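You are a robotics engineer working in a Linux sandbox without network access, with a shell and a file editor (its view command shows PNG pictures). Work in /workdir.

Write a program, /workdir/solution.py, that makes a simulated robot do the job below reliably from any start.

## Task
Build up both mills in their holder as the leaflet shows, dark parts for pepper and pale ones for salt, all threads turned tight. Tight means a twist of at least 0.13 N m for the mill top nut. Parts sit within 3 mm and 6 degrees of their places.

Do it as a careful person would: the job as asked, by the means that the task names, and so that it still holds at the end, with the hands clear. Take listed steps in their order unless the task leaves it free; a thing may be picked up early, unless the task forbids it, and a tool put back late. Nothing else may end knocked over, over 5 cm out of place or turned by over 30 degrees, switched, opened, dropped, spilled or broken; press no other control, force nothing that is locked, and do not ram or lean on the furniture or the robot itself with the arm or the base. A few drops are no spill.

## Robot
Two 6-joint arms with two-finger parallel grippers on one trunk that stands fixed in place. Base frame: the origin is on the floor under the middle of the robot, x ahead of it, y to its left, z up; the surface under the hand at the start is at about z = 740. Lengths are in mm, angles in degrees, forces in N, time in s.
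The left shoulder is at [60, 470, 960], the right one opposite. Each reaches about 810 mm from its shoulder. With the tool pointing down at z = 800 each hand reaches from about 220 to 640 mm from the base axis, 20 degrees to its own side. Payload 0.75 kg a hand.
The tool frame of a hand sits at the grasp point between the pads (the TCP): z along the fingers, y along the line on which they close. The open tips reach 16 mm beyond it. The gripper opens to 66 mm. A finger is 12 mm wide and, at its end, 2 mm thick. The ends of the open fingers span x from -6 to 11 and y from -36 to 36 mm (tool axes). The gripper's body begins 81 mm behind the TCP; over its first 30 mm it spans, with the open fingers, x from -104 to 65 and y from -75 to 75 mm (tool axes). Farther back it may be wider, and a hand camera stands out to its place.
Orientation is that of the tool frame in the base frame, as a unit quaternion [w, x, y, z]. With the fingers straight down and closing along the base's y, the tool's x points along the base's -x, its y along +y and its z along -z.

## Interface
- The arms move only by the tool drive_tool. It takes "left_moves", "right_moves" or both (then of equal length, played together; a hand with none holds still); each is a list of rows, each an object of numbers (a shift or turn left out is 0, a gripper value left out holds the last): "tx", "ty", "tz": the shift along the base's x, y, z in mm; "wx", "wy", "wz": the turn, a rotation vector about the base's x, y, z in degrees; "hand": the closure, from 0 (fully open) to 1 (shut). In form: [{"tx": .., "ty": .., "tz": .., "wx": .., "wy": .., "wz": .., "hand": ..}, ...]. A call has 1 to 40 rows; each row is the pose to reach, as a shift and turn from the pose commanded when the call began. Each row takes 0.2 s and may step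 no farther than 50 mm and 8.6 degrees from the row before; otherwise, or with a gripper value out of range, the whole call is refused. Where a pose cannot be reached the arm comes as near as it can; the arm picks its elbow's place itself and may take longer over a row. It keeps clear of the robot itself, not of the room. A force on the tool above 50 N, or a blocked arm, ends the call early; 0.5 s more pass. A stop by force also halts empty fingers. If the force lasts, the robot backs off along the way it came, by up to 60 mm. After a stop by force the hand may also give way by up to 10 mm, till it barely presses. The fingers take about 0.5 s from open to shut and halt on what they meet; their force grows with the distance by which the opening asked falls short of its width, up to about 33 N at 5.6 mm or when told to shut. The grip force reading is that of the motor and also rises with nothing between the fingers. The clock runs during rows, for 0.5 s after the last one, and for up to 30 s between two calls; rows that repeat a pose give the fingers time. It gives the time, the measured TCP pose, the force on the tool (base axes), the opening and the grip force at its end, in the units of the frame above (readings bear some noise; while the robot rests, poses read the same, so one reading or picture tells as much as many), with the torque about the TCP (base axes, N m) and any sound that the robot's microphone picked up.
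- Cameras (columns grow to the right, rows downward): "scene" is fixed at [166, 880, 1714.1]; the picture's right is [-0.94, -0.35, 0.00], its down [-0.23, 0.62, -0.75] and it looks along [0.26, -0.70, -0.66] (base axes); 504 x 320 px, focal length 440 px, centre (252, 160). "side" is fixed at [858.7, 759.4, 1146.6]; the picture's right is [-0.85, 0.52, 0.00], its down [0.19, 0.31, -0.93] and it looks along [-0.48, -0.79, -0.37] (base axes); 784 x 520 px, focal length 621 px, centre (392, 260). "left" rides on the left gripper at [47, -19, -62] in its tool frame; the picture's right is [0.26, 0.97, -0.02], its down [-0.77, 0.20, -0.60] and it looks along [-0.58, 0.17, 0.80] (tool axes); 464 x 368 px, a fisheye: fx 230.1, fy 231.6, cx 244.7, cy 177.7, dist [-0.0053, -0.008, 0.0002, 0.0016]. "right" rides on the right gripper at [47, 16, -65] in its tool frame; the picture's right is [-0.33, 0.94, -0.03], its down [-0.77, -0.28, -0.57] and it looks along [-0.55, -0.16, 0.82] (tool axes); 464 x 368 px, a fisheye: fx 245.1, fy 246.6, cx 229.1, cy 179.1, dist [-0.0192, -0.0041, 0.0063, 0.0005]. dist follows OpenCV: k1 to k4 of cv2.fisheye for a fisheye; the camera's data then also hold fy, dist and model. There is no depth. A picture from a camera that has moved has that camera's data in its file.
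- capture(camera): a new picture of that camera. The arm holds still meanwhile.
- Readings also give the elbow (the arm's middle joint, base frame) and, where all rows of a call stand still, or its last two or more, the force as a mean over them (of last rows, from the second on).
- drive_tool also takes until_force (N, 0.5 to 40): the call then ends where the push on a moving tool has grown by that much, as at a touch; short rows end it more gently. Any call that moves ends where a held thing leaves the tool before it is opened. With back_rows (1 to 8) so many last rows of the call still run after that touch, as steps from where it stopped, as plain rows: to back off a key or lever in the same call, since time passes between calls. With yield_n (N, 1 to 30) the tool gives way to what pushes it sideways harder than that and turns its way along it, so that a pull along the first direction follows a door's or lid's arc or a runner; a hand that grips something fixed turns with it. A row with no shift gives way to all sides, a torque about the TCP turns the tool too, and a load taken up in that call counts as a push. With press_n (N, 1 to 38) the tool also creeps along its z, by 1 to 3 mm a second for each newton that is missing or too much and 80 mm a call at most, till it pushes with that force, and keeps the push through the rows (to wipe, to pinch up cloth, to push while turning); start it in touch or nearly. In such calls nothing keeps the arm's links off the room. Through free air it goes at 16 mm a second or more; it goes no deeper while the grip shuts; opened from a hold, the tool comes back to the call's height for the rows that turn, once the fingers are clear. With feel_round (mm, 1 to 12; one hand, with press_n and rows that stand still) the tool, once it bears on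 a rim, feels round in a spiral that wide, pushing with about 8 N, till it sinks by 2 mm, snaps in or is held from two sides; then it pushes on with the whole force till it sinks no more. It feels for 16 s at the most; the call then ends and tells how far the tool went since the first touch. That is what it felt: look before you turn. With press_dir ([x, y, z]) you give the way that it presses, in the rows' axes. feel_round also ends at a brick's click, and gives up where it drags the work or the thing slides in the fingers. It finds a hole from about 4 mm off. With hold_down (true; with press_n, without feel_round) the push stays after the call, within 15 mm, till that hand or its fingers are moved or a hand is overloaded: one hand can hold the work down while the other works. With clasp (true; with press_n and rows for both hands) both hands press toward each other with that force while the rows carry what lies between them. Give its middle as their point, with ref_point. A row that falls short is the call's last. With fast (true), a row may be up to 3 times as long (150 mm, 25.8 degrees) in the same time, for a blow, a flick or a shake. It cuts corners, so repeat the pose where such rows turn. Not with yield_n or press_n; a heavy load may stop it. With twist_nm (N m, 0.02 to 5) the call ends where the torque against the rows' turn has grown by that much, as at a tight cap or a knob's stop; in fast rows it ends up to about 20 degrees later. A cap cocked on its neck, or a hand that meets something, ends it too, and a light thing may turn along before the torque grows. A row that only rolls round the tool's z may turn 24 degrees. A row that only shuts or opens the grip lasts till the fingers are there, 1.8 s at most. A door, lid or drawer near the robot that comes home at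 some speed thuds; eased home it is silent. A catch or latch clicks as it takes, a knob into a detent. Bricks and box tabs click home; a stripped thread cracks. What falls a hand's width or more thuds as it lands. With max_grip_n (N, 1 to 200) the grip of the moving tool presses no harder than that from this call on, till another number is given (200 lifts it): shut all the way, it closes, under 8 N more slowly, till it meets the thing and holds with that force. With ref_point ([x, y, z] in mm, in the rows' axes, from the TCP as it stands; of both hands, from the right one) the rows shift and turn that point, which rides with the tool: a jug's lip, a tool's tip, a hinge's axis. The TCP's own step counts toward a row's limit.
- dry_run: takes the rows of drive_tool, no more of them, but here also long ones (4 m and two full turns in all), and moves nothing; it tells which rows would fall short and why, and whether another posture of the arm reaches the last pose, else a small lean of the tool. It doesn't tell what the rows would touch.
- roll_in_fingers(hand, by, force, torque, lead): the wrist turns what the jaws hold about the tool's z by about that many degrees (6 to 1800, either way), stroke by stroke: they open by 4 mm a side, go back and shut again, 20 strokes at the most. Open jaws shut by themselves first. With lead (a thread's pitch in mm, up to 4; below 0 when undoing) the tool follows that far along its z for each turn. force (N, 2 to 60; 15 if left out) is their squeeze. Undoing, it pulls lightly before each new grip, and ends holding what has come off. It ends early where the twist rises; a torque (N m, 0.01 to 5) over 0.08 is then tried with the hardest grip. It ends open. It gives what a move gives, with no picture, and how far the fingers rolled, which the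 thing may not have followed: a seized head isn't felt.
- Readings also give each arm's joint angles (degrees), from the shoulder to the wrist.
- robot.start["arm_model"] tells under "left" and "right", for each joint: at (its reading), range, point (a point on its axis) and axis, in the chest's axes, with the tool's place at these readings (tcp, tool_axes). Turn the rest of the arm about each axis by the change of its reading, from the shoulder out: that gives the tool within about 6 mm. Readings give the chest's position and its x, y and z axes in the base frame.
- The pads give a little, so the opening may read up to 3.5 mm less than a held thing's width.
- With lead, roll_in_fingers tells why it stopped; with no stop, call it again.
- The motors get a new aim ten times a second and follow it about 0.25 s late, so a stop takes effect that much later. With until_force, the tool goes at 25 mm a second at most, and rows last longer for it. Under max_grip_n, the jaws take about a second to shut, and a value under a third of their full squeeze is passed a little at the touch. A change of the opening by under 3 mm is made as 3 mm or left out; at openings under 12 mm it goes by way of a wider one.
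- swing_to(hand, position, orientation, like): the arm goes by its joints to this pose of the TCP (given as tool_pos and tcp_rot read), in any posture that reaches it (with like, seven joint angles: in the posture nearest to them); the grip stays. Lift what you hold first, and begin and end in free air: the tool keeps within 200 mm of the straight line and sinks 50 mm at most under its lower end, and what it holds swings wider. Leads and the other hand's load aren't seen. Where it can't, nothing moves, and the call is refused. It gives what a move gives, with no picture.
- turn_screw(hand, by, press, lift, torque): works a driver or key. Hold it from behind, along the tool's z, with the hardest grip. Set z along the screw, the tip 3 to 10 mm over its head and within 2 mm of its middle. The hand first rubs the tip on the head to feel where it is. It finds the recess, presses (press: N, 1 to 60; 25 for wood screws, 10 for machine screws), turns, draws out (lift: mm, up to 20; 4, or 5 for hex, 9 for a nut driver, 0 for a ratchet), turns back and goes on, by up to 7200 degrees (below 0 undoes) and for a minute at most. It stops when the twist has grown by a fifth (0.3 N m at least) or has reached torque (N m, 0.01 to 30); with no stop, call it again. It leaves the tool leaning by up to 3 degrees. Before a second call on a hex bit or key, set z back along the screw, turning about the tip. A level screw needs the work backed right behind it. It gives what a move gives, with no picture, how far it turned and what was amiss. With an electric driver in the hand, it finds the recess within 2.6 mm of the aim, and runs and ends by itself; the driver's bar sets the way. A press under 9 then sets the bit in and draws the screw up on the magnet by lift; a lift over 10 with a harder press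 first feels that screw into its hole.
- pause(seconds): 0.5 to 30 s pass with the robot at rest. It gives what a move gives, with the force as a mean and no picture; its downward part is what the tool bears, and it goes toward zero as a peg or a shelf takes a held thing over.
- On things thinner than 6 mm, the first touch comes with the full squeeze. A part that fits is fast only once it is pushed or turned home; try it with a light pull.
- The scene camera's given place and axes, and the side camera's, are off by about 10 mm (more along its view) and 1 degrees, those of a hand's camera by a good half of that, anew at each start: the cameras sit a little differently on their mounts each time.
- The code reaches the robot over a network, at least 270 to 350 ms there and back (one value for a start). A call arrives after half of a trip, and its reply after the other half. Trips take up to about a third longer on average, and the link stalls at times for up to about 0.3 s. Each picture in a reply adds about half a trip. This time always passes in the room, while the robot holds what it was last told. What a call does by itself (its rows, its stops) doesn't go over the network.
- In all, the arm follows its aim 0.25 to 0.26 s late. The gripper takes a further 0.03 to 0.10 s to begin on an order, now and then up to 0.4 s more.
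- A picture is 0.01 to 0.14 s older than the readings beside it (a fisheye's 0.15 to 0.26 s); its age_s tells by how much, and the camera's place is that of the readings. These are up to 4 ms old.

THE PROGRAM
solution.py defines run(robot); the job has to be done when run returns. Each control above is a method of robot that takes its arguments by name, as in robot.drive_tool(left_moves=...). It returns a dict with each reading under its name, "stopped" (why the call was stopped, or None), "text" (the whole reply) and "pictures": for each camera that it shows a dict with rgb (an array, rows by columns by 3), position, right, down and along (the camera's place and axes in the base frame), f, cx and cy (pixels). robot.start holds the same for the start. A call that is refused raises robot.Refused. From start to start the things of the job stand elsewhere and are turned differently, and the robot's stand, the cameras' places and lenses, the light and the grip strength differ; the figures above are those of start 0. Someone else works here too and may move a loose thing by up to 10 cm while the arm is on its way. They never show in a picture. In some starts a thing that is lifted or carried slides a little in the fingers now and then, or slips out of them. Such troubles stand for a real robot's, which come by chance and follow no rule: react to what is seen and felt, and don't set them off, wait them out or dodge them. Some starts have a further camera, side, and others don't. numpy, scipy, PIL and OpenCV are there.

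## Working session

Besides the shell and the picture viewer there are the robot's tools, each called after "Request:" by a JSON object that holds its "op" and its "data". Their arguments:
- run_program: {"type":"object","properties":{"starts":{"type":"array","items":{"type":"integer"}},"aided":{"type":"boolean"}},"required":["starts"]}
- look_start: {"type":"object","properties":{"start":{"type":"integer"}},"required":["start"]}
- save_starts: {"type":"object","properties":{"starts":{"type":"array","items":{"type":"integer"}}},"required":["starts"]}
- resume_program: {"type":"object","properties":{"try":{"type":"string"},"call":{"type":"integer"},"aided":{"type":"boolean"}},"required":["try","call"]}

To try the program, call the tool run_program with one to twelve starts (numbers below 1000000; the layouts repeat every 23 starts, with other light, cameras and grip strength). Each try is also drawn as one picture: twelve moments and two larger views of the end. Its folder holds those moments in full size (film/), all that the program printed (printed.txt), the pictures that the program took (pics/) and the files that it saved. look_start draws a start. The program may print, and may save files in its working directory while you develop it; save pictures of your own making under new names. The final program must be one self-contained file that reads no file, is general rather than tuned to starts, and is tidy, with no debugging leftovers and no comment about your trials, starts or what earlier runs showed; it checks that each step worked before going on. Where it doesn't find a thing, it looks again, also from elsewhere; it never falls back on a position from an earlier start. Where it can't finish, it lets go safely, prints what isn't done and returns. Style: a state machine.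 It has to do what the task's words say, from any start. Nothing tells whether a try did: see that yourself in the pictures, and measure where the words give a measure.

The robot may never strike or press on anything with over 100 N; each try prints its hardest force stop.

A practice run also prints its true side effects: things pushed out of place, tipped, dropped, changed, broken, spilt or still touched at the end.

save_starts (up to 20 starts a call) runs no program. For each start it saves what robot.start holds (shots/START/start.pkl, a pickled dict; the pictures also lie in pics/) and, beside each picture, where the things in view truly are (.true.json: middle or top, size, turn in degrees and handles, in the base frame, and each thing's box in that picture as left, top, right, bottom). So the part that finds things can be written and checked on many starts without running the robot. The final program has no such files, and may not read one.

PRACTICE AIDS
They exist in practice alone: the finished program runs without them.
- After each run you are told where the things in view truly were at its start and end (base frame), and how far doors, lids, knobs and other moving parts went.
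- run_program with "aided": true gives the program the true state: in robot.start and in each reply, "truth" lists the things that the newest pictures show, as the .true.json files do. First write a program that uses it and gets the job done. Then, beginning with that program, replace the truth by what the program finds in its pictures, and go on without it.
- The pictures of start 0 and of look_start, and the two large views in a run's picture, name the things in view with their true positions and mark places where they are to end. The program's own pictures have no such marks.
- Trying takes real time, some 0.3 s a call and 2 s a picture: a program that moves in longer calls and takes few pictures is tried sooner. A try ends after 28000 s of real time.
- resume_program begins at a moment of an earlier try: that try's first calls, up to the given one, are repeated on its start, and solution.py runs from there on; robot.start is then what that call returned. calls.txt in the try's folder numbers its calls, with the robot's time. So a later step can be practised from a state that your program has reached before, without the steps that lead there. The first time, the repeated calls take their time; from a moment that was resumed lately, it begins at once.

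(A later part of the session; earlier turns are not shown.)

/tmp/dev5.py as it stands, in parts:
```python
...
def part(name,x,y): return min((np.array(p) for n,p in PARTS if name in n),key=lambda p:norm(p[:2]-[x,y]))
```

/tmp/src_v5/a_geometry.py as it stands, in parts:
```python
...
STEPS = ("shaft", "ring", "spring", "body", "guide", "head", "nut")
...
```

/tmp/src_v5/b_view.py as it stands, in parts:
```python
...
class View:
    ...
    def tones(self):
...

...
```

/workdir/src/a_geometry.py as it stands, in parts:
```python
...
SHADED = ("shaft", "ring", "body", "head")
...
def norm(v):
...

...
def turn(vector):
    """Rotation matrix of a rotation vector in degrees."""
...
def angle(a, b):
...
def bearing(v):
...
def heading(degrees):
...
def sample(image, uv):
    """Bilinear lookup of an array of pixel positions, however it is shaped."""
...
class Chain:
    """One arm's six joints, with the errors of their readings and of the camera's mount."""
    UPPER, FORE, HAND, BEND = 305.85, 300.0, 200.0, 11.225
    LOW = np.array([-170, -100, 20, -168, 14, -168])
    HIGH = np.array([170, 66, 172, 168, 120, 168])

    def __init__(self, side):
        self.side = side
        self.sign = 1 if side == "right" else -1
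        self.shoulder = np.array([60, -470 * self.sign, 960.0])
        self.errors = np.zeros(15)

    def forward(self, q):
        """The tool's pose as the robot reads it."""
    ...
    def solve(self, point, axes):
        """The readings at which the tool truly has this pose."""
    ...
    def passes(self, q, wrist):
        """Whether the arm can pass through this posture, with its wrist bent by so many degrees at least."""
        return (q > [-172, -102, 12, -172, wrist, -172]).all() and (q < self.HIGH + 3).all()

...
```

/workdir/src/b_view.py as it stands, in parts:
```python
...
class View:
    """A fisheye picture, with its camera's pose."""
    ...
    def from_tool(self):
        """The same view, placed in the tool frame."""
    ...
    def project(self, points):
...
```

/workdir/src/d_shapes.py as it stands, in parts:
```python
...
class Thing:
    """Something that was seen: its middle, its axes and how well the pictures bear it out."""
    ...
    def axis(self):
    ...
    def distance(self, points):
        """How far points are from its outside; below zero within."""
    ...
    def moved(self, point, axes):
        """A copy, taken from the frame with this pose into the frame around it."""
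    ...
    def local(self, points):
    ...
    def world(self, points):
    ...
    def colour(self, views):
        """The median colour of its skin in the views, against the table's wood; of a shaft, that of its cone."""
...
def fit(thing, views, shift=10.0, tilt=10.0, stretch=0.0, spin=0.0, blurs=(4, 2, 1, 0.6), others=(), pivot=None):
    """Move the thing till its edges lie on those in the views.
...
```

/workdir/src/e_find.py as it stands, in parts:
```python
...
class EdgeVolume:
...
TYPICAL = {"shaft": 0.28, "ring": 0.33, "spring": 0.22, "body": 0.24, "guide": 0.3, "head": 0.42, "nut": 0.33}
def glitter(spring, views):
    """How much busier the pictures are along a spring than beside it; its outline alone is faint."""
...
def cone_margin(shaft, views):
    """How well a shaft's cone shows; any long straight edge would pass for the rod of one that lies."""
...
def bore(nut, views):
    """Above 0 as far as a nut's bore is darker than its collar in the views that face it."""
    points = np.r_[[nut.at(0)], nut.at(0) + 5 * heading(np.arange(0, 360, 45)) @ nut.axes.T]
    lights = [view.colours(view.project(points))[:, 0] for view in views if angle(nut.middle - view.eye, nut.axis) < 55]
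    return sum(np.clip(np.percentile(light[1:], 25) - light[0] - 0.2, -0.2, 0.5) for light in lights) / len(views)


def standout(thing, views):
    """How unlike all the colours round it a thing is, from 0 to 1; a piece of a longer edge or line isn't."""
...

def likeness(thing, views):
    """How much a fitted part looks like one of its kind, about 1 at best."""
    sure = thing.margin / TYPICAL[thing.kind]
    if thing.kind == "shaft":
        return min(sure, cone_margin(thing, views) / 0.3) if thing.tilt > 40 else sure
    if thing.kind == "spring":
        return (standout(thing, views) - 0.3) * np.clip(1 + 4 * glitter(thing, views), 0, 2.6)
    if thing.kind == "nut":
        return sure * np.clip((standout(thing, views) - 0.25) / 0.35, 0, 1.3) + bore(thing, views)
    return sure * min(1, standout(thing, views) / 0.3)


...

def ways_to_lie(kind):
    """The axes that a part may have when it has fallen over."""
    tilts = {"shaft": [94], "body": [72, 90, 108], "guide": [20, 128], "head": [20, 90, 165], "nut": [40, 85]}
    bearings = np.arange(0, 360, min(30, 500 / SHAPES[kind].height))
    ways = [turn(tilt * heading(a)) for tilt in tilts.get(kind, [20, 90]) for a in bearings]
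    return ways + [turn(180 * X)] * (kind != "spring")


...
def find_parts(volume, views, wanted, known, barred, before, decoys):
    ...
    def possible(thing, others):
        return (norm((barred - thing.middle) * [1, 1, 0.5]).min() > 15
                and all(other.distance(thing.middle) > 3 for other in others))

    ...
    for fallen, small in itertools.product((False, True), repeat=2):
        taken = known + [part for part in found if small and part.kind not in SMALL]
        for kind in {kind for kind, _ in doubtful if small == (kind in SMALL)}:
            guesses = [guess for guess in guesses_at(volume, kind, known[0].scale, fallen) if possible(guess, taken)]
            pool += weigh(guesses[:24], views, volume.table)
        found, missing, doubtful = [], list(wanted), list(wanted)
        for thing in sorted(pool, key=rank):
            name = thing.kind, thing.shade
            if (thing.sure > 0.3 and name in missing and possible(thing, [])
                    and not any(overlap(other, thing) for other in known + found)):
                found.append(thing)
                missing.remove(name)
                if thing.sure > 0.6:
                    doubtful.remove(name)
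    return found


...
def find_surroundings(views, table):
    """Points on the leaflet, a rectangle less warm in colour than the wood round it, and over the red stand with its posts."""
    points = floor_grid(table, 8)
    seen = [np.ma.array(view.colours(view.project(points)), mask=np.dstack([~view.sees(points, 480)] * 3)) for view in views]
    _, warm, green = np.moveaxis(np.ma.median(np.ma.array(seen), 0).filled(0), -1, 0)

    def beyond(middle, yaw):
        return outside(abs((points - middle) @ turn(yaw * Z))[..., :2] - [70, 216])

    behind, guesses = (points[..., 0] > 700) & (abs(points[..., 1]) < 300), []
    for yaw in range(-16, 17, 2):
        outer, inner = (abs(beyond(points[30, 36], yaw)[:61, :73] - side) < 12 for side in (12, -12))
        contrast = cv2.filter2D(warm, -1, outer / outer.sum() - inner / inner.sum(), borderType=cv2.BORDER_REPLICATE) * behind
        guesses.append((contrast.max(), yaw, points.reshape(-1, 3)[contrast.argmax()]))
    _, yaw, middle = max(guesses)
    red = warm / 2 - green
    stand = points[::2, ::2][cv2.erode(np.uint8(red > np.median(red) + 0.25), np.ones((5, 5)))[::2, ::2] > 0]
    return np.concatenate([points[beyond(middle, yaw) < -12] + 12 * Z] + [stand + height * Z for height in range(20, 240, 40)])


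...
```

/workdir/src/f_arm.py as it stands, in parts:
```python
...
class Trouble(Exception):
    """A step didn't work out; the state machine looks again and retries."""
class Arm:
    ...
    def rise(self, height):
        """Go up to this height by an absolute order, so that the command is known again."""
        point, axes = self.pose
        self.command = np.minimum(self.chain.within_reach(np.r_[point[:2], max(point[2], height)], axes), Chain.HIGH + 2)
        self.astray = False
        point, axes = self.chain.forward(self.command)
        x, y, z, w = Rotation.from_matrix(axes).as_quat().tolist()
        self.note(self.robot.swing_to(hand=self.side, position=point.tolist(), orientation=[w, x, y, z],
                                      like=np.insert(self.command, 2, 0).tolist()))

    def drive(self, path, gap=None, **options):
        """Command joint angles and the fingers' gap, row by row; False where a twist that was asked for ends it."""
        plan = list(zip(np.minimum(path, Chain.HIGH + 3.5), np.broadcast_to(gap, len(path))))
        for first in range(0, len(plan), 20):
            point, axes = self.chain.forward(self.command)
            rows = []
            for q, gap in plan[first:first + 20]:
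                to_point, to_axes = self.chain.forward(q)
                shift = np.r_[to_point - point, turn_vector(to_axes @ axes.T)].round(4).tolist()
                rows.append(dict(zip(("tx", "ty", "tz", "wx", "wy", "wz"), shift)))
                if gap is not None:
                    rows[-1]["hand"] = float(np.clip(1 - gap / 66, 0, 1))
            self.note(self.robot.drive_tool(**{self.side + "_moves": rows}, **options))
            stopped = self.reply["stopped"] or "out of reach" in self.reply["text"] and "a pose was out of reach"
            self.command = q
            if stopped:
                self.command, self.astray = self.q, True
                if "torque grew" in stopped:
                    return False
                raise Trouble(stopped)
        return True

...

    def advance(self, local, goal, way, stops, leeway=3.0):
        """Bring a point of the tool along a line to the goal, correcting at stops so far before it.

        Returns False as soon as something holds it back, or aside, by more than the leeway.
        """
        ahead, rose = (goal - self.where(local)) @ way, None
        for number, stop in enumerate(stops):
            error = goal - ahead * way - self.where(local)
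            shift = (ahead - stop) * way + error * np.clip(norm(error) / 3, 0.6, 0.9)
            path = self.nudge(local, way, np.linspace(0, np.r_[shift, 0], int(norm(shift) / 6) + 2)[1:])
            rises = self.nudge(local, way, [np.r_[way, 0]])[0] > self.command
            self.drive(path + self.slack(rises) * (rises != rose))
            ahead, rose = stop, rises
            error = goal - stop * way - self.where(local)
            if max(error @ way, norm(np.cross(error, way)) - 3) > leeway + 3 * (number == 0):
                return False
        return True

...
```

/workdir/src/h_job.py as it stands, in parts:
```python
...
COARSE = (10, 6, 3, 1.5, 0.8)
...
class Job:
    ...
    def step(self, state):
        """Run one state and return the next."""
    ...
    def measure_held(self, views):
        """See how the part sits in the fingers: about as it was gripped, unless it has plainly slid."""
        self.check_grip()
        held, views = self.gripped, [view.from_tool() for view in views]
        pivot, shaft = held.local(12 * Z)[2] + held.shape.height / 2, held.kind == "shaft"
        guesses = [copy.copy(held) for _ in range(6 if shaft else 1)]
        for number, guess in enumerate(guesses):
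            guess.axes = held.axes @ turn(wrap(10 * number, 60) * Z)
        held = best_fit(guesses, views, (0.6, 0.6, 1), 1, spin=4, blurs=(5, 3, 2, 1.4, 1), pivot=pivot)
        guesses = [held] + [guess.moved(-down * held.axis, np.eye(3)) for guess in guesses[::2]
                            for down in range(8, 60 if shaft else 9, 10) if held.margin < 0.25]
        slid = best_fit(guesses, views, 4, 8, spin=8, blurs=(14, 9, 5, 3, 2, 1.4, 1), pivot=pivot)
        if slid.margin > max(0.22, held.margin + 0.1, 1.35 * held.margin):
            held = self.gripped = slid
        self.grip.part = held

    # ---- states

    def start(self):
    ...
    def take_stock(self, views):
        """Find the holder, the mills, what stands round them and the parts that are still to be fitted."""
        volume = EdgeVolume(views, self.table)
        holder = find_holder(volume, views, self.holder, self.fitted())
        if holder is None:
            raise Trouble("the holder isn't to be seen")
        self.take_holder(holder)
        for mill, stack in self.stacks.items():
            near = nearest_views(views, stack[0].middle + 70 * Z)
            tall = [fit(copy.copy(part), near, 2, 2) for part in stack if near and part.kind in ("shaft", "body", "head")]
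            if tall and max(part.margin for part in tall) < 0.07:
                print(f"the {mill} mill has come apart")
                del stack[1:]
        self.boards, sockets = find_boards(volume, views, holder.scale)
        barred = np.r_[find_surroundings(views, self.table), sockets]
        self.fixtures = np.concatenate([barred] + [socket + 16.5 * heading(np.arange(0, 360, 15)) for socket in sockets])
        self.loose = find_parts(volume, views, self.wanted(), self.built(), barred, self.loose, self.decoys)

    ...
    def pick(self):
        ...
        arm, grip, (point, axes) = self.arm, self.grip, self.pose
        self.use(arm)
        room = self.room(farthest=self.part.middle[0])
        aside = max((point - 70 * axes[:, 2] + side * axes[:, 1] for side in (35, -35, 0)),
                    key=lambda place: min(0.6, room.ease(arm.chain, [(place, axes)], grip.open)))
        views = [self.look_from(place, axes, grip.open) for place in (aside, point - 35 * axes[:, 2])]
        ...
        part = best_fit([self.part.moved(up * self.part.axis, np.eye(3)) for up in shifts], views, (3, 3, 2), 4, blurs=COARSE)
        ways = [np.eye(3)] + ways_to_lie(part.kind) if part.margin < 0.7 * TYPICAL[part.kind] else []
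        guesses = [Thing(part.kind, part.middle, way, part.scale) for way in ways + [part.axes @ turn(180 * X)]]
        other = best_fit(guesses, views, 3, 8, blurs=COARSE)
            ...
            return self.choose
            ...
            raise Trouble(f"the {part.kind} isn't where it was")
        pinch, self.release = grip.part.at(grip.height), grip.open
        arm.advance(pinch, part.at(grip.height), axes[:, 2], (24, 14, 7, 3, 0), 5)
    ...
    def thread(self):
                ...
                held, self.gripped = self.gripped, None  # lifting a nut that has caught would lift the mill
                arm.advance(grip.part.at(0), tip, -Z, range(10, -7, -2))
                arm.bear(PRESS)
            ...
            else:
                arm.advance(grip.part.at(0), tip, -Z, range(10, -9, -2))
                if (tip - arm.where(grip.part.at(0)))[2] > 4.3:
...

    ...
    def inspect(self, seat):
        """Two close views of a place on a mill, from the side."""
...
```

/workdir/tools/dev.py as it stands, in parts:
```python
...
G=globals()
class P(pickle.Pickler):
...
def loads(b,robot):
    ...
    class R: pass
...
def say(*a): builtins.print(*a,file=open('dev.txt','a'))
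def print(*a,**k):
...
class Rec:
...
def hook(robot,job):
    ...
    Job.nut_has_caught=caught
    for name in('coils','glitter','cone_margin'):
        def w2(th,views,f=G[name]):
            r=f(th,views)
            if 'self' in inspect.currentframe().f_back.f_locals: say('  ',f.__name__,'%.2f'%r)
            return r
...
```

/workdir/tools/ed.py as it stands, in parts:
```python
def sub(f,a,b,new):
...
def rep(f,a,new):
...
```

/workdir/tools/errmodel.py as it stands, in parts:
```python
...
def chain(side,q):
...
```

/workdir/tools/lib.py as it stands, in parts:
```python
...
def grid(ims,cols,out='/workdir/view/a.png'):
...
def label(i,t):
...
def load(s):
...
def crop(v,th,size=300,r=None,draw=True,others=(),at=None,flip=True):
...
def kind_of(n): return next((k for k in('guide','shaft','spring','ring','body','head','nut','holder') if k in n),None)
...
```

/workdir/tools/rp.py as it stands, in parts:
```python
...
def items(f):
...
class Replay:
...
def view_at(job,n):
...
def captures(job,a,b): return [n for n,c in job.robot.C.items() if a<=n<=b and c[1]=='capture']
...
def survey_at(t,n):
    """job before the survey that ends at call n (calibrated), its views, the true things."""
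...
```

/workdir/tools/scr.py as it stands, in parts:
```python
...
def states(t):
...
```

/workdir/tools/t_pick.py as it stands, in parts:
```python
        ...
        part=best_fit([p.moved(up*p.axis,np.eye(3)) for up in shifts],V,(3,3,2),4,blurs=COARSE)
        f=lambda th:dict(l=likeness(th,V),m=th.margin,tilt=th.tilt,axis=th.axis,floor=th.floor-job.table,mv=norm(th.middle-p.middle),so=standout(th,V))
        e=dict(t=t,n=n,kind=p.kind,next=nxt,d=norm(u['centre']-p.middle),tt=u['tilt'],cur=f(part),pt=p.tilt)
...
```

```bash
cd /workdir/tools; ./py <<'E'
O=[]
for d in sorted(glob.glob('/workdir/runs/03[0258]_*')):
    t=d.split('/')[-1]; S=list(items(d+'/states.pkl')); R=Replay(t); first=None
    for (n,name,b),(m,nxt,_) in zip(S,S[1:]):
        if name=='pick': first=None
        if name not in('lift','aim'): continue
        job=loads(b,R)
        if job.part.kind!='spring': continue
        g=getattr(job,'gripped',None) or job.grip.part; first=first or copy.copy(g)
        V=[view_at(job,c) for c in captures(job,n+1,m)]
        if not V or not 8<V[-1].gap<13: continue
        v=V[-1]; w=first.moved(v.tool,v.tool_axes); u=[u for u in v.truth or [] if 'spring' in u['name'] and norm(u['centre']-w.middle)<25]
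        if not u or w.tilt>8: continue
        for v in V: del v.tensor
        O.append(dict(t=t,n=n,name=name,held=(first.middle,first.axes,first.scale),V=[(v.rgb,v.focal,v.middle,v.lens,v.from_tool().eye,v.from_tool().axes,v.clear) for v in V],tt=u[0]['tilt'],wt=w.axis@np.cross(v.tool_axes[:,1],Z)*57.3))
pickle.dump(O,open('/workdir/data/heldsprings.pkl','wb')); print(len(O))
E
cat > hs.py <<'E'
from rp import *
def held_springs():
    for o in pickle.load(open('/workdir/data/heldsprings.pkl','rb')):
        V=[]
        for x in o['V']:
            v=View.__new__(View); v.rgb,v.focal,v.middle,v.lens,v.eye,v.axes,v.clear=x; v.wood=np.zeros(3)
            v.tones=cv2.GaussianBlur(np.sqrt(v.rgb+np.float32(20))*20,(0,0),.6); dx,dy=(cv2.Scharr(v.tones,-1,i,1-i,scale=1/32) for i in(1,0)); v.tensor=np.stack([(dx*dx).mean(2),(dx*dy).mean(2),(dy*dy).mean(2)],-1); V.append(v)
        yield o,Thing('spring',*o['held']),V
E
./py <<'E'
from hs import *
ims=[];P=[]
for o,h,V in held_springs():
    if o['tt']>2 and len(ims)<24: ims.append(label(crop(V[-1],h,200,r=65),f"{o['t'][1:3]}{o['t'][9:]} {o['n']} t{o['tt']} w{o['wt']:.0f}"))
    if o['tt']<2:
        v=V[-1]; az=np.arange(-50,51,10); H=np.linspace(-9,10,60); ps=np.arange(2.6,3.7,.01)
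        front=5.2*heading(bearing(h.local(v.eye))+az); T=np.diff(sample(v.tones.mean(2),v.project(h.world(front[:,None]+H[:,None]*Z))))*np.hanning(59)
        F=T@np.exp(2j*np.pi*H[1:,None]/ps); inc=(abs(F)**2).sum(0); i=inc.argmax()
        ph=np.unwrap(np.angle(F[:,i])); c=np.polyfit(np.radians(az),ph,2,w=abs(F[:,i])); P.append((ps[i],ps[i]*h.scale,*c[:2],h.scale))
P=np.array(P); print(len(P),np.percentile(P,[5,25,50,75,95],axis=0).round(3).tolist())
grid(ims,8)
E
```

```text
118
99 [[2.737, 2.84, -2.418, -0.831, 0.982], [2.945, 2.956, -1.501, 0.67, 0.994], [3.04, 3.059, -0.814, 1.428, 1.013], [3.09, 3.125, -0.057, 1.941, 1.035], [3.17, 3.268, 0.921, 3.312, 1.039]]
```

View /workdir/view/a.png

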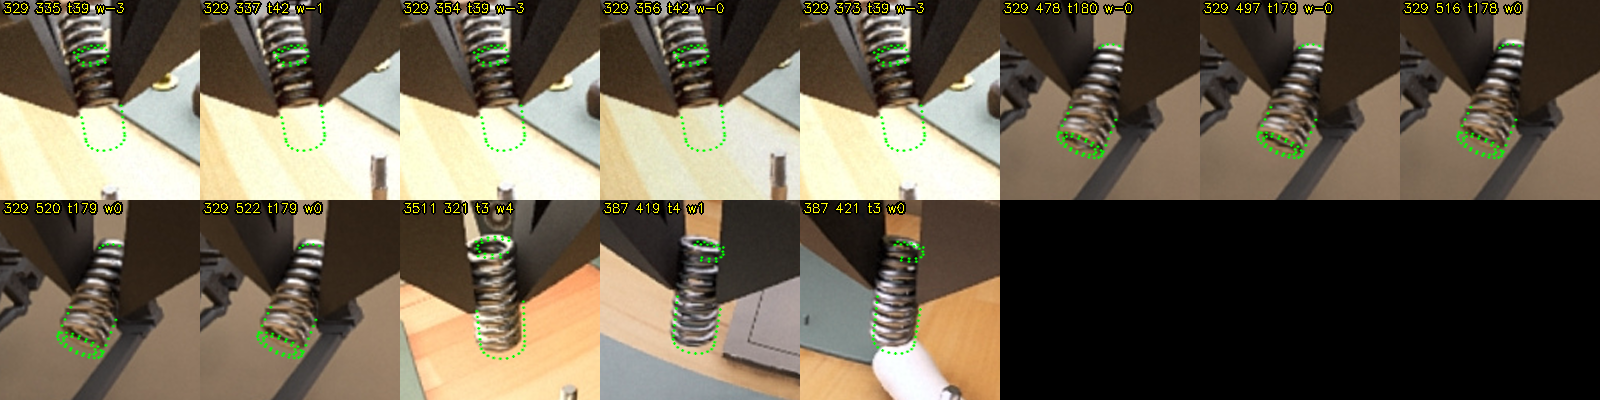

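```bash
cd /workdir/tools; ./py <<'E'
O=[]
for d in sorted(glob.glob('/workdir/runs/03[258]_*')):
    t=d.split('/')[-1]; S=list(items(d+'/states.pkl')); R=Replay(t)
    for (n,name,b),(m,nxt,_) in zip(S,S[1:]):
        if name=='pick': first=None
        if name=='lift' and first is None: first=getattr(loads(b,R),'gripped',None)
        if name!='thread' or first is None: continue
        job=loads(b,R); k=job.part.kind
        if R.C[n][1]!='capture': continue
        v=view_at(job,n); w=job.grip.part.moved(v.tool,v.tool_axes); w0=first.moved(v.tool,v.tool_axes)
        u=[u for u in v.truth if kind_of(u['name'])==k and norm(u['centre']-w.middle)<20]; r=[u for u in v.truth if 'grinder shaft' in u['name'] and norm((u['centre']-job.tip)[:2])<20]
        if not(u and r): continue
        off=r[0]['centre']+75.45*job.holder.scale*Z-job.tip; y=v.tool_axes[:,1]; B=np.c_[np.cross(y,Z),y,Z]
        e=(u[0]['centre']-w.middle-off)@B; e0=(u[0]['centre']-w0.middle-off)@B; slid=norm(job.gripped.middle-first.middle)>.01
        O.append((k,slid,e))
        if slid: print(t,n,k,'err',e,'unslid',e0,'turned %.0f'%angle(w.axis,w0.axis),'tilt est %.0f true'%w.tilt,u[0]['tilt'],'m %.2f'%job.gripped.margin)
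for k in STEPS[1:]:
    A=np.array([o[2] for o in O if o[0]==k and not o[1]]); print(k,len(A),A.mean(0).round(2).tolist(),A.std(0).round(2).tolist())
E
```

```text
032_start10 271 spring err [-0.7 -1.6  2.8] unslid [ 1.8 -1.2  2.7] turned 5 tilt est 5 true 0 m 0.25
035_start11 326 spring err [1.2 0.  0.2] unslid [ 2.4  0.3 -0.9] turned 14 tilt est 10 true 3 m 0.23
035_start11 345 spring err [ 1.2  0.8 -2.1] unslid [ 2.1  1.5 -3.3] turned 14 tilt est 1 true 10 m 0.23
035_start6 274 spring err [-1.7 -0.1  0.3] unslid [ 1.3  0.9 -1.2] turned 4 tilt est 4 true 0 m 0.33
038_start10 287 spring err [-4.5  0.7  3.1] unslid [-0.5 -0.7  1.5] turned 4 tilt est 3 true 0 m 0.27
038_start11 308 spring err [-1.1 -0.6  0.8] unslid [ 0.3 -0.1 -0.8] turned 7 tilt est 6 true 1 m 0.24
038_start18 424 spring err [-0.4  0.5  1. ] unslid [1.9 0.7 2.2] turned 7 tilt est 7 true 1 m 0.24
038_start7 426 spring err [-0.3 -0.9  1.5] unslid [-0.   0.5  2.4] turned 10 tilt est 10 true 3 m 0.25
038_start7 463 spring err [-1.  -1.2  1.3] unslid [-0.5  0.4  2.5] turned 10 tilt est 0 true 12 m 0.25
038_start7 515 spring err [-0.2 -0.9  1. ] unslid [0.2 0.6 2.2] turned 10 tilt est 0 true 12 m 0.25
ring 45 [1.07, -0.14, -0.8] [0.69, 0.43, 0.75]
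spring 44 [0.61, 0.07, 0.25] [1.88, 0.59, 2.82]
body 38 [0.56, -0.08, -0.26] [1.07, 0.63, 0.96]
guide 36 [0.92, -0.05, -1.51] [0.9, 0.48, 0.76]
head 36 [0.79, -0.16, -0.76] [0.66, 0.61, 0.59]
nut 31 [-0.02, -0.18, 0.83] [0.7, 0.64, 0.88]
```

```bash
cd /workdir/tools; python3 - <<'E'
from ed import *
sub('e_find.py','def likeness(','def ways_to_lie','''def likeness(thing, views, table):
    """How much a fitted part looks like one of its kind that rests on the table or on a board, about 1 at best."""
    like = thing.margin / TYPICAL[thing.kind]
    if thing.kind == "shaft":
        like = min(like, cone_margin(thing, views) / 0.3) if thing.tilt > 40 else like
    elif thing.kind == "spring":
        like = (standout(thing, views) - 0.15) * np.clip(0.65 + 2.6 * glitter(thing, views), 0, 2.2)
    elif thing.kind == "nut":
        like = like * np.clip((standout(thing, views) - 0.25) / 0.35, 0, 1.3) + bore(thing, views)
    else:
        like *= min(1, standout(thing, views) / 0.4)
    afloat = max(0, abs(thing.floor - table - 4) - (12 if 40 < thing.tilt < 150 else 7))
    return like - 0.1 * afloat - thing.tilt / 750


def judge(thing, views, table):
    """How sure a part from the survey is, by its likeness, its colour and its place; it also gets its shade."""
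    light, warm, green = thing.colour(views)
    if thing.kind in SHADED:
        thing.shade = "salt" if light > {"ring": -0.06, "head": -0.38}.get(thing.kind, -0.3) else "pepper"
    sure = likeness(thing, views, table) * min(1, 0.4 + 0.15 * len(views))
    if warm + green < -0.22 if thing.kind == "guide" else warm + green > -0.04 and thing.kind not in ("body", "head"):
        sure *= 0.4
    if thing.kind == "shaft":
        longer = thing.moved(45 * thing.axis, np.eye(3))
        longer.buried = 112
        sure -= 2 * max(0, fit(longer, views, 0, 0, blurs=(0.6,)).margin)
    return sure - 0.004 * max(0, *abs(thing.middle[:2]) - [720, 520])


''')
rep('e_find.py','- light[0] - 0.2, -0.2, 0.5)','- light[0] - 0.2, -0.2, 0.8)')
rep('e_find.py','''        return (norm((barred - thing.middle) * [1, 1, 0.5]).min() > 15
                and all(other.distance(thing.middle) > 3 for other in others))''','''        allowed = thing.kind == "body" or norm((barred - thing.middle) * [1, 1, 0.5]).min() > 15
        return allowed and all(other.distance(thing.middle) > 3 for other in others)''')
rep('e_find.py','thing.sure > 0.3 and name','thing.sure > 0.25 and name')
rep('e_find.py','''    return np.concatenate([points[beyond(middle, yaw) < -12] + 12 * Z] + [stand + height * Z for height in range(20, 240, 40)])''',
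'''    return points[beyond(middle, yaw) < -12] + 12 * Z, np.concatenate([stand + height * Z for height in range(20, 240, 40)])''')
sub('h_job.py','        barred = np.r_[find_surroundings','        self.loose = find_parts','''        leaflet, stand = find_surroundings(views, self.table)
        self.fixtures = np.concatenate([stand] + [socket + 16.5 * heading(np.arange(0, 360, 15)) for socket in sockets])
        barred = np.r_[leaflet, stand, sockets]
''')
rep('h_job.py','''        guesses = [held] + [guess.moved(''','''        self.grip.part = held
        if held.kind == "spring":  # its coils fit almost any pose
            return
        guesses = [held] + [guess.moved(''')
rep('h_job.py','''            held = self.gripped = slid
        self.grip.part = held
''','''            self.grip.part = self.gripped = slid
''')
sub('h_job.py','        ways = [np.eye(3)] + ways_to_lie(part.kind) if','        pinch, self.release','''        like = likeness(part, views, self.table)
        ways = [part.axes @ turn(180 * X)] + ([np.eye(3)] + ways_to_lie(part.kind) if like < 0.7 else [])
        other = max((fit(Thing(part.kind, part.middle, way, part.scale), views, 3, 8, blurs=COARSE) for way in ways),
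                    key=lambda thing: likeness(thing, views, self.table))
        turned = 10 < angle(other.axis, part.axis) < (150 if part.kind == "spring" else 181)
        if turned and likeness(other, views, self.table) > max(like + 0.2, 0.55) and self.visits["pick"] < 8:
            self.part.middle, self.part.axes = other.middle, other.axes
            return self.choose
        self.decoys.append((part.kind, self.part.middle))
        if like < 0.35:
            raise Trouble(f"the {part.kind} isn't where it was")
''')
rep('f_arm.py','''    def advance(self, local, goal, way, stops, leeway=3.0):''','''    def advance(self, local, goal, way, stops, leeway=3.0, free=np.inf):''')
rep('f_arm.py','''        Returns False as soon as something holds it back, or aside, by more than the leeway.
''','''        Returns False as soon as something holds it back, or aside, by more than the leeway;
        farther than `free` from the goal, that can only be friction.
''')
rep('f_arm.py','''            if max(error @ way, norm(np.cross(error, way)) - 3) > leeway + 3 * (number == 0):''','''            unchecked = number == 0 or stop + error @ way > free
            if max(error @ way, norm(np.cross(error, way)) - 3) > leeway + 3 * unchecked:''')
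rep('h_job.py','range(10, -7, -2))','range(10, -7, -2), free=3)')
rep('h_job.py','range(10, -9, -2))','range(10, -9, -2), free=3)')
rep('a_geometry.py','''    HIGH = np.array([170, 66, 172, 168, 120, 168])
''','''    HIGH = np.array([170, 68.5, 172, 168, 120, 168])
    STOPS = np.array([173, 69.5, 175, 171, 123, 171])  # no order goes beyond these
''')
rep('a_geometry.py','(q < self.HIGH + 3).all()','(q < self.STOPS + 0.5).all()')
rep('f_arm.py','Chain.HIGH + 2)','Chain.STOPS - 1)')
rep('f_arm.py','Chain.HIGH + 3.5)','Chain.STOPS)')
s=open('dev.py').read()
s=s.replace("for name in('coils','glitter','cone_margin'):\n        def w2(th,views,f=G[name]):\n            r=f(th,views)","for name in('coils','likeness'):\n        def w2(th,*a,f=G[name]):\n            r=f(th,*a)").replace("say('  ',f.__name__,'%.2f'%r)","who=inspect.currentframe().f_back.f_code.co_name; who[0]=='<' or say('  ',f.__name__,'%.2f'%r,'tilt %.0f'%th.tilt)")
open('dev.py','w').write(s)
s=open('t_pick.py').read(); open('t_pick.py','w').write(s.replace('likeness(th,V)','likeness(th,V,job.table)'))
E
grep -n "HIGH\|STOPS" ../src/*.py | cut -c1-160; cat t_plan.py fakerun.py | cut -c1-220
```

```text
../src/a_geometry.py:79:    HIGH = np.array([170, 68.5, 172, 168, 120, 168])
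../src/a_geometry.py:80:    STOPS = np.array([173, 69.5, 175, 171, 123, 171])  # no order goes beyond these
../src/a_geometry.py:118:        return min((q - self.LOW).min(), (self.HIGH - q).min())
../src/a_geometry.py:122:        return (q > [-172, -102, 12, -172, wrist, -172]).all() and (q < self.STOPS + 0.5).all()
../src/f_arm.py:46:        self.command = np.minimum(self.chain.within_reach(np.r_[point[:2], max(point[2], height)], axes), Chain.STOPS - 1)
../src/f_arm.py:55:        plan = list(zip(np.minimum(path, Chain.STOPS), np.broadcast_to(gap, len(path))))
# planner-only run of the job on true layouts: t_plan.py [-x] starts
from rp import *
def make(s,rnd,hard=False):
    class R: start=START
    job=Job(R); job.random=rnd
    T=json.load(open(f'/workdir/data/layout{s}.json')); h=T[0]; k=h['size'][0]/200; job.table=h['foot_top_z'][0]
    job.take_holder(Thing('holder',[*h['centre'][:2],job.table],turn(h['yaw']*Z),k)); B=[]
    F=pickle.load(open(f'/workdir/data/found{s}.pkl','rb')) if os.path.exists(f'/workdir/data/found{s}.pkl') else []
    for t in T[1:]:
        if kind_of(t['name']):
            th=Thing(kind_of(t['name']),t['centre'],turn(rnd.uniform(0,360)*Z)@turn(t.get('tilt',0)*Y),k); th.shade=next((m for m in MILLS if m in t['name']),None)
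            for f in F:
                if f[0]==th.kind and norm(f[1]-th.middle)<20 and th.tilt>40: th.axes=f[2]
            if hard and rnd.random()<.3:
                th.axes=turn(rnd.uniform(0,360)*Z)@turn(rnd.choice({'shaft':[94],'spring':[90],'guide':[128,180]}.get(th.kind,[90,180]))*Y); th.middle[2]+=job.table+4-th.floor
            job.loose.append(th)
        elif 'board' in t['name']: B.append(np.array([(x,y,0) for x in range(-112,113,8) for y in range(-112,113,8)])@turn(t['yaw']*Z).T+[*t['centre'][:2],job.table+4])
    job.boards=np.concatenate(B); job.fixtures=np.zeros((0,3)); return job
if __name__=='__main__':
  hard='-x' in sys.argv
  for s in [int(a) for a in sys.argv[1:] if a!='-x']:
    job=make(s,np.random.default_rng(s),hard); o=[]; t0=time.time(); state=job.choose
    try:
      while True:
        n=state.__name__; job.visits[n]+=1
        if n=='tow':
            room=job.room(job.built()); tr=tow_tracks(room,job.arms,job.holder,job.boards,[p for p in job.loose if p.kind=='nut'],job.random); arm,poses=hold_by_cup(room,job.arms,tr)
            job.origin=job.origin or job.holder; p,A=poses[0]; job.take_holder(job.holder.moved(-p@A,A.T).moved(*poses[-1])); o.append(f'tow{job.holder.middle[:2].round()}'); state=job.choose
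        elif n=='pick':
            p=job.part; job.loose.remove(p); o.append(f'{p.kind[:2]}{job.grip.pitch}'+(f'L{p.tilt:.0f}' if p.tilt>40 else '')+(f'>A{job.spot.tilt:.0f}' if job.spot else ''))
            if job.spot:
                job.visits['put_aside']+=1; job.spot.shade=p.shade; job.loose.append(job.spot)
                if job.spot.tilt<40: job.spot.axes=np.eye(3); job.spot.middle[2]+=job.table-job.spot.floor
            else: job.stacks[job.mill].append(job.seat(job.mill)[0]); job.visits.clear()
            state=job.choose
        elif n in('put_back','finish'): break
        else: state=state()
    except Trouble as e: o.append(f'FAIL {e} {job.part.middle if job.part else ""}')
    print(s,round(time.time()-t0),*o,flush=True)
from rp import *
job,state=job_at('030_start2',66); job.robot.upto=0
def fake(th,views,*a,**k): th.margin=.5; return th
lib.fit=fake; real=Job.nut_has_caught; Job.nut_has_caught=lambda s:real(s) or 1; lib.coils=lib.glitter=lambda *a:.5; o=[]
while state and len(o)<170: o.append(state.__name__); state=job.step(state)
print(' '.join(o).replace('choose pick lift aim thread lower check','.').replace('regrip screw tighten','~'),job.robot.n)
```

```bash
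cd /workdir/tools; export OMP_NUM_THREADS=1 OPENBLAS_NUM_THREADS=1; python3 t_survey.py 032_start8@66 038_start19@{309,375} 038_start10@{636,768} & ./py <<'E'
for t,n in (('038_start19',309),('038_start16',1082),('038_start18',1044),('038_start8',1199)):
    job,V,T=survey_at(t,n); job.decoys=[]; job.take_stock(V); job.visits.clear(); st=job.choose; o=[]; t0=time.time()
    while st.__name__ in('choose','rearrange'): o.append(st.__name__); st=job.step(st)
    print(t,o,st.__name__,job.part.kind,job.part.middle,round(job.part.tilt),job.arm.side,job.grip.pitch,job.arm.chain.solve(*job.pose),job.spot and (job.spot.middle,job.spot.tilt),round(time.time()-t0))
E
wait
```

```text
032_start8 66 14/14 nut  0.50 t36/83 | false max n0.02 s0.32
038_start19 309 11/11 guide  0.45 t0/0 | false max
rearrange: the ring can't be gripped
038_start19 ['choose', 'rearrange'] recover ring [ 723.4 -184.4  741.8] 0 right 42 [19.7 62.4 51.4 -5.9 34.6 14.1] (array([ 351.6, -175.9,  752.7]), np.float64(0.00016206414022627367)) 9
038_start16 ['choose', 'rearrange'] pick nut [661.1 130.8 744.4] 0 left 30 [29.3 67.6 39.3  1.2 41.6 -2.5] (array([342.1, 146.6, 739.5]), np.float64(0.00011459665254114654)) 0
038_start18 ['choose'] pick nut [ 645.7 -374.2  738.3] 0 right 0 [  9.   67.   36.4   1.8  75.1 -97.1] None 0
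038_start8 ['choose'] pick nut [ 541.6 -436.8  748.8] 0 right 0 [   3.8   41.    86.6    1.8   50.8 -130.3] None 0
038_start19 375 11/11 guide  0.43 t0/0 | false max
038_start10 636 9/9 spring  0.35 t85/90 | false max s0.28
038_start10 768 9/9 FALSE spring 0.37 [707.  84. 761.] t51 | false max s0.22
```

```bash
cd /workdir; ls; wc -l src/*.py; ls tools; ls tries 2>/dev/null | tail -20; cat tools/fakerun.py
```

```text
data
pics
runs
shots
solution.py
src
start0
tools
view
  136 src/a_geometry.py
  106 src/b_view.py
   75 src/c_calibrate.py
  252 src/d_shapes.py
  268 src/e_find.py
  178 src/f_arm.py
  218 src/g_plan.py
  598 src/h_job.py
    7 src/i_run.py
 1838 total
build.sh
cal2.py
cal3.py
common.py
design.py
dev.py
devstate.py
ed.py
err2.py
errmodel.py
exp_base.py
exp_run.py
fake.py
fakerun.py
geo.py
hl.py
hs.py
klt.py
lg
lib.py
log.sh
mk.py
mont.py
nuts.py
pl2.py
plot.py
prep.py
prof.py
prof2.py
py
rp.py
scr.py
sfm.py
stats.py
t_adv.py
t_feat.py
t_find.py
t_pick.py
t_plan.py
t_spring.py
t_survey.py
tags.py
thr.py
from rp import *
job,state=job_at('030_start2',66); job.robot.upto=0
def fake(th,views,*a,**k): th.margin=.5; return th
lib.fit=fake; real=Job.nut_has_caught; Job.nut_has_caught=lambda s:real(s) or 1; lib.coils=lib.glitter=lambda *a:.5; o=[]
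while state and len(o)<170: o.append(state.__name__); state=job.step(state)
print(' '.join(o).replace('choose pick lift aim thread lower check','.').replace('regrip screw tighten','~'),job.robot.n)
```

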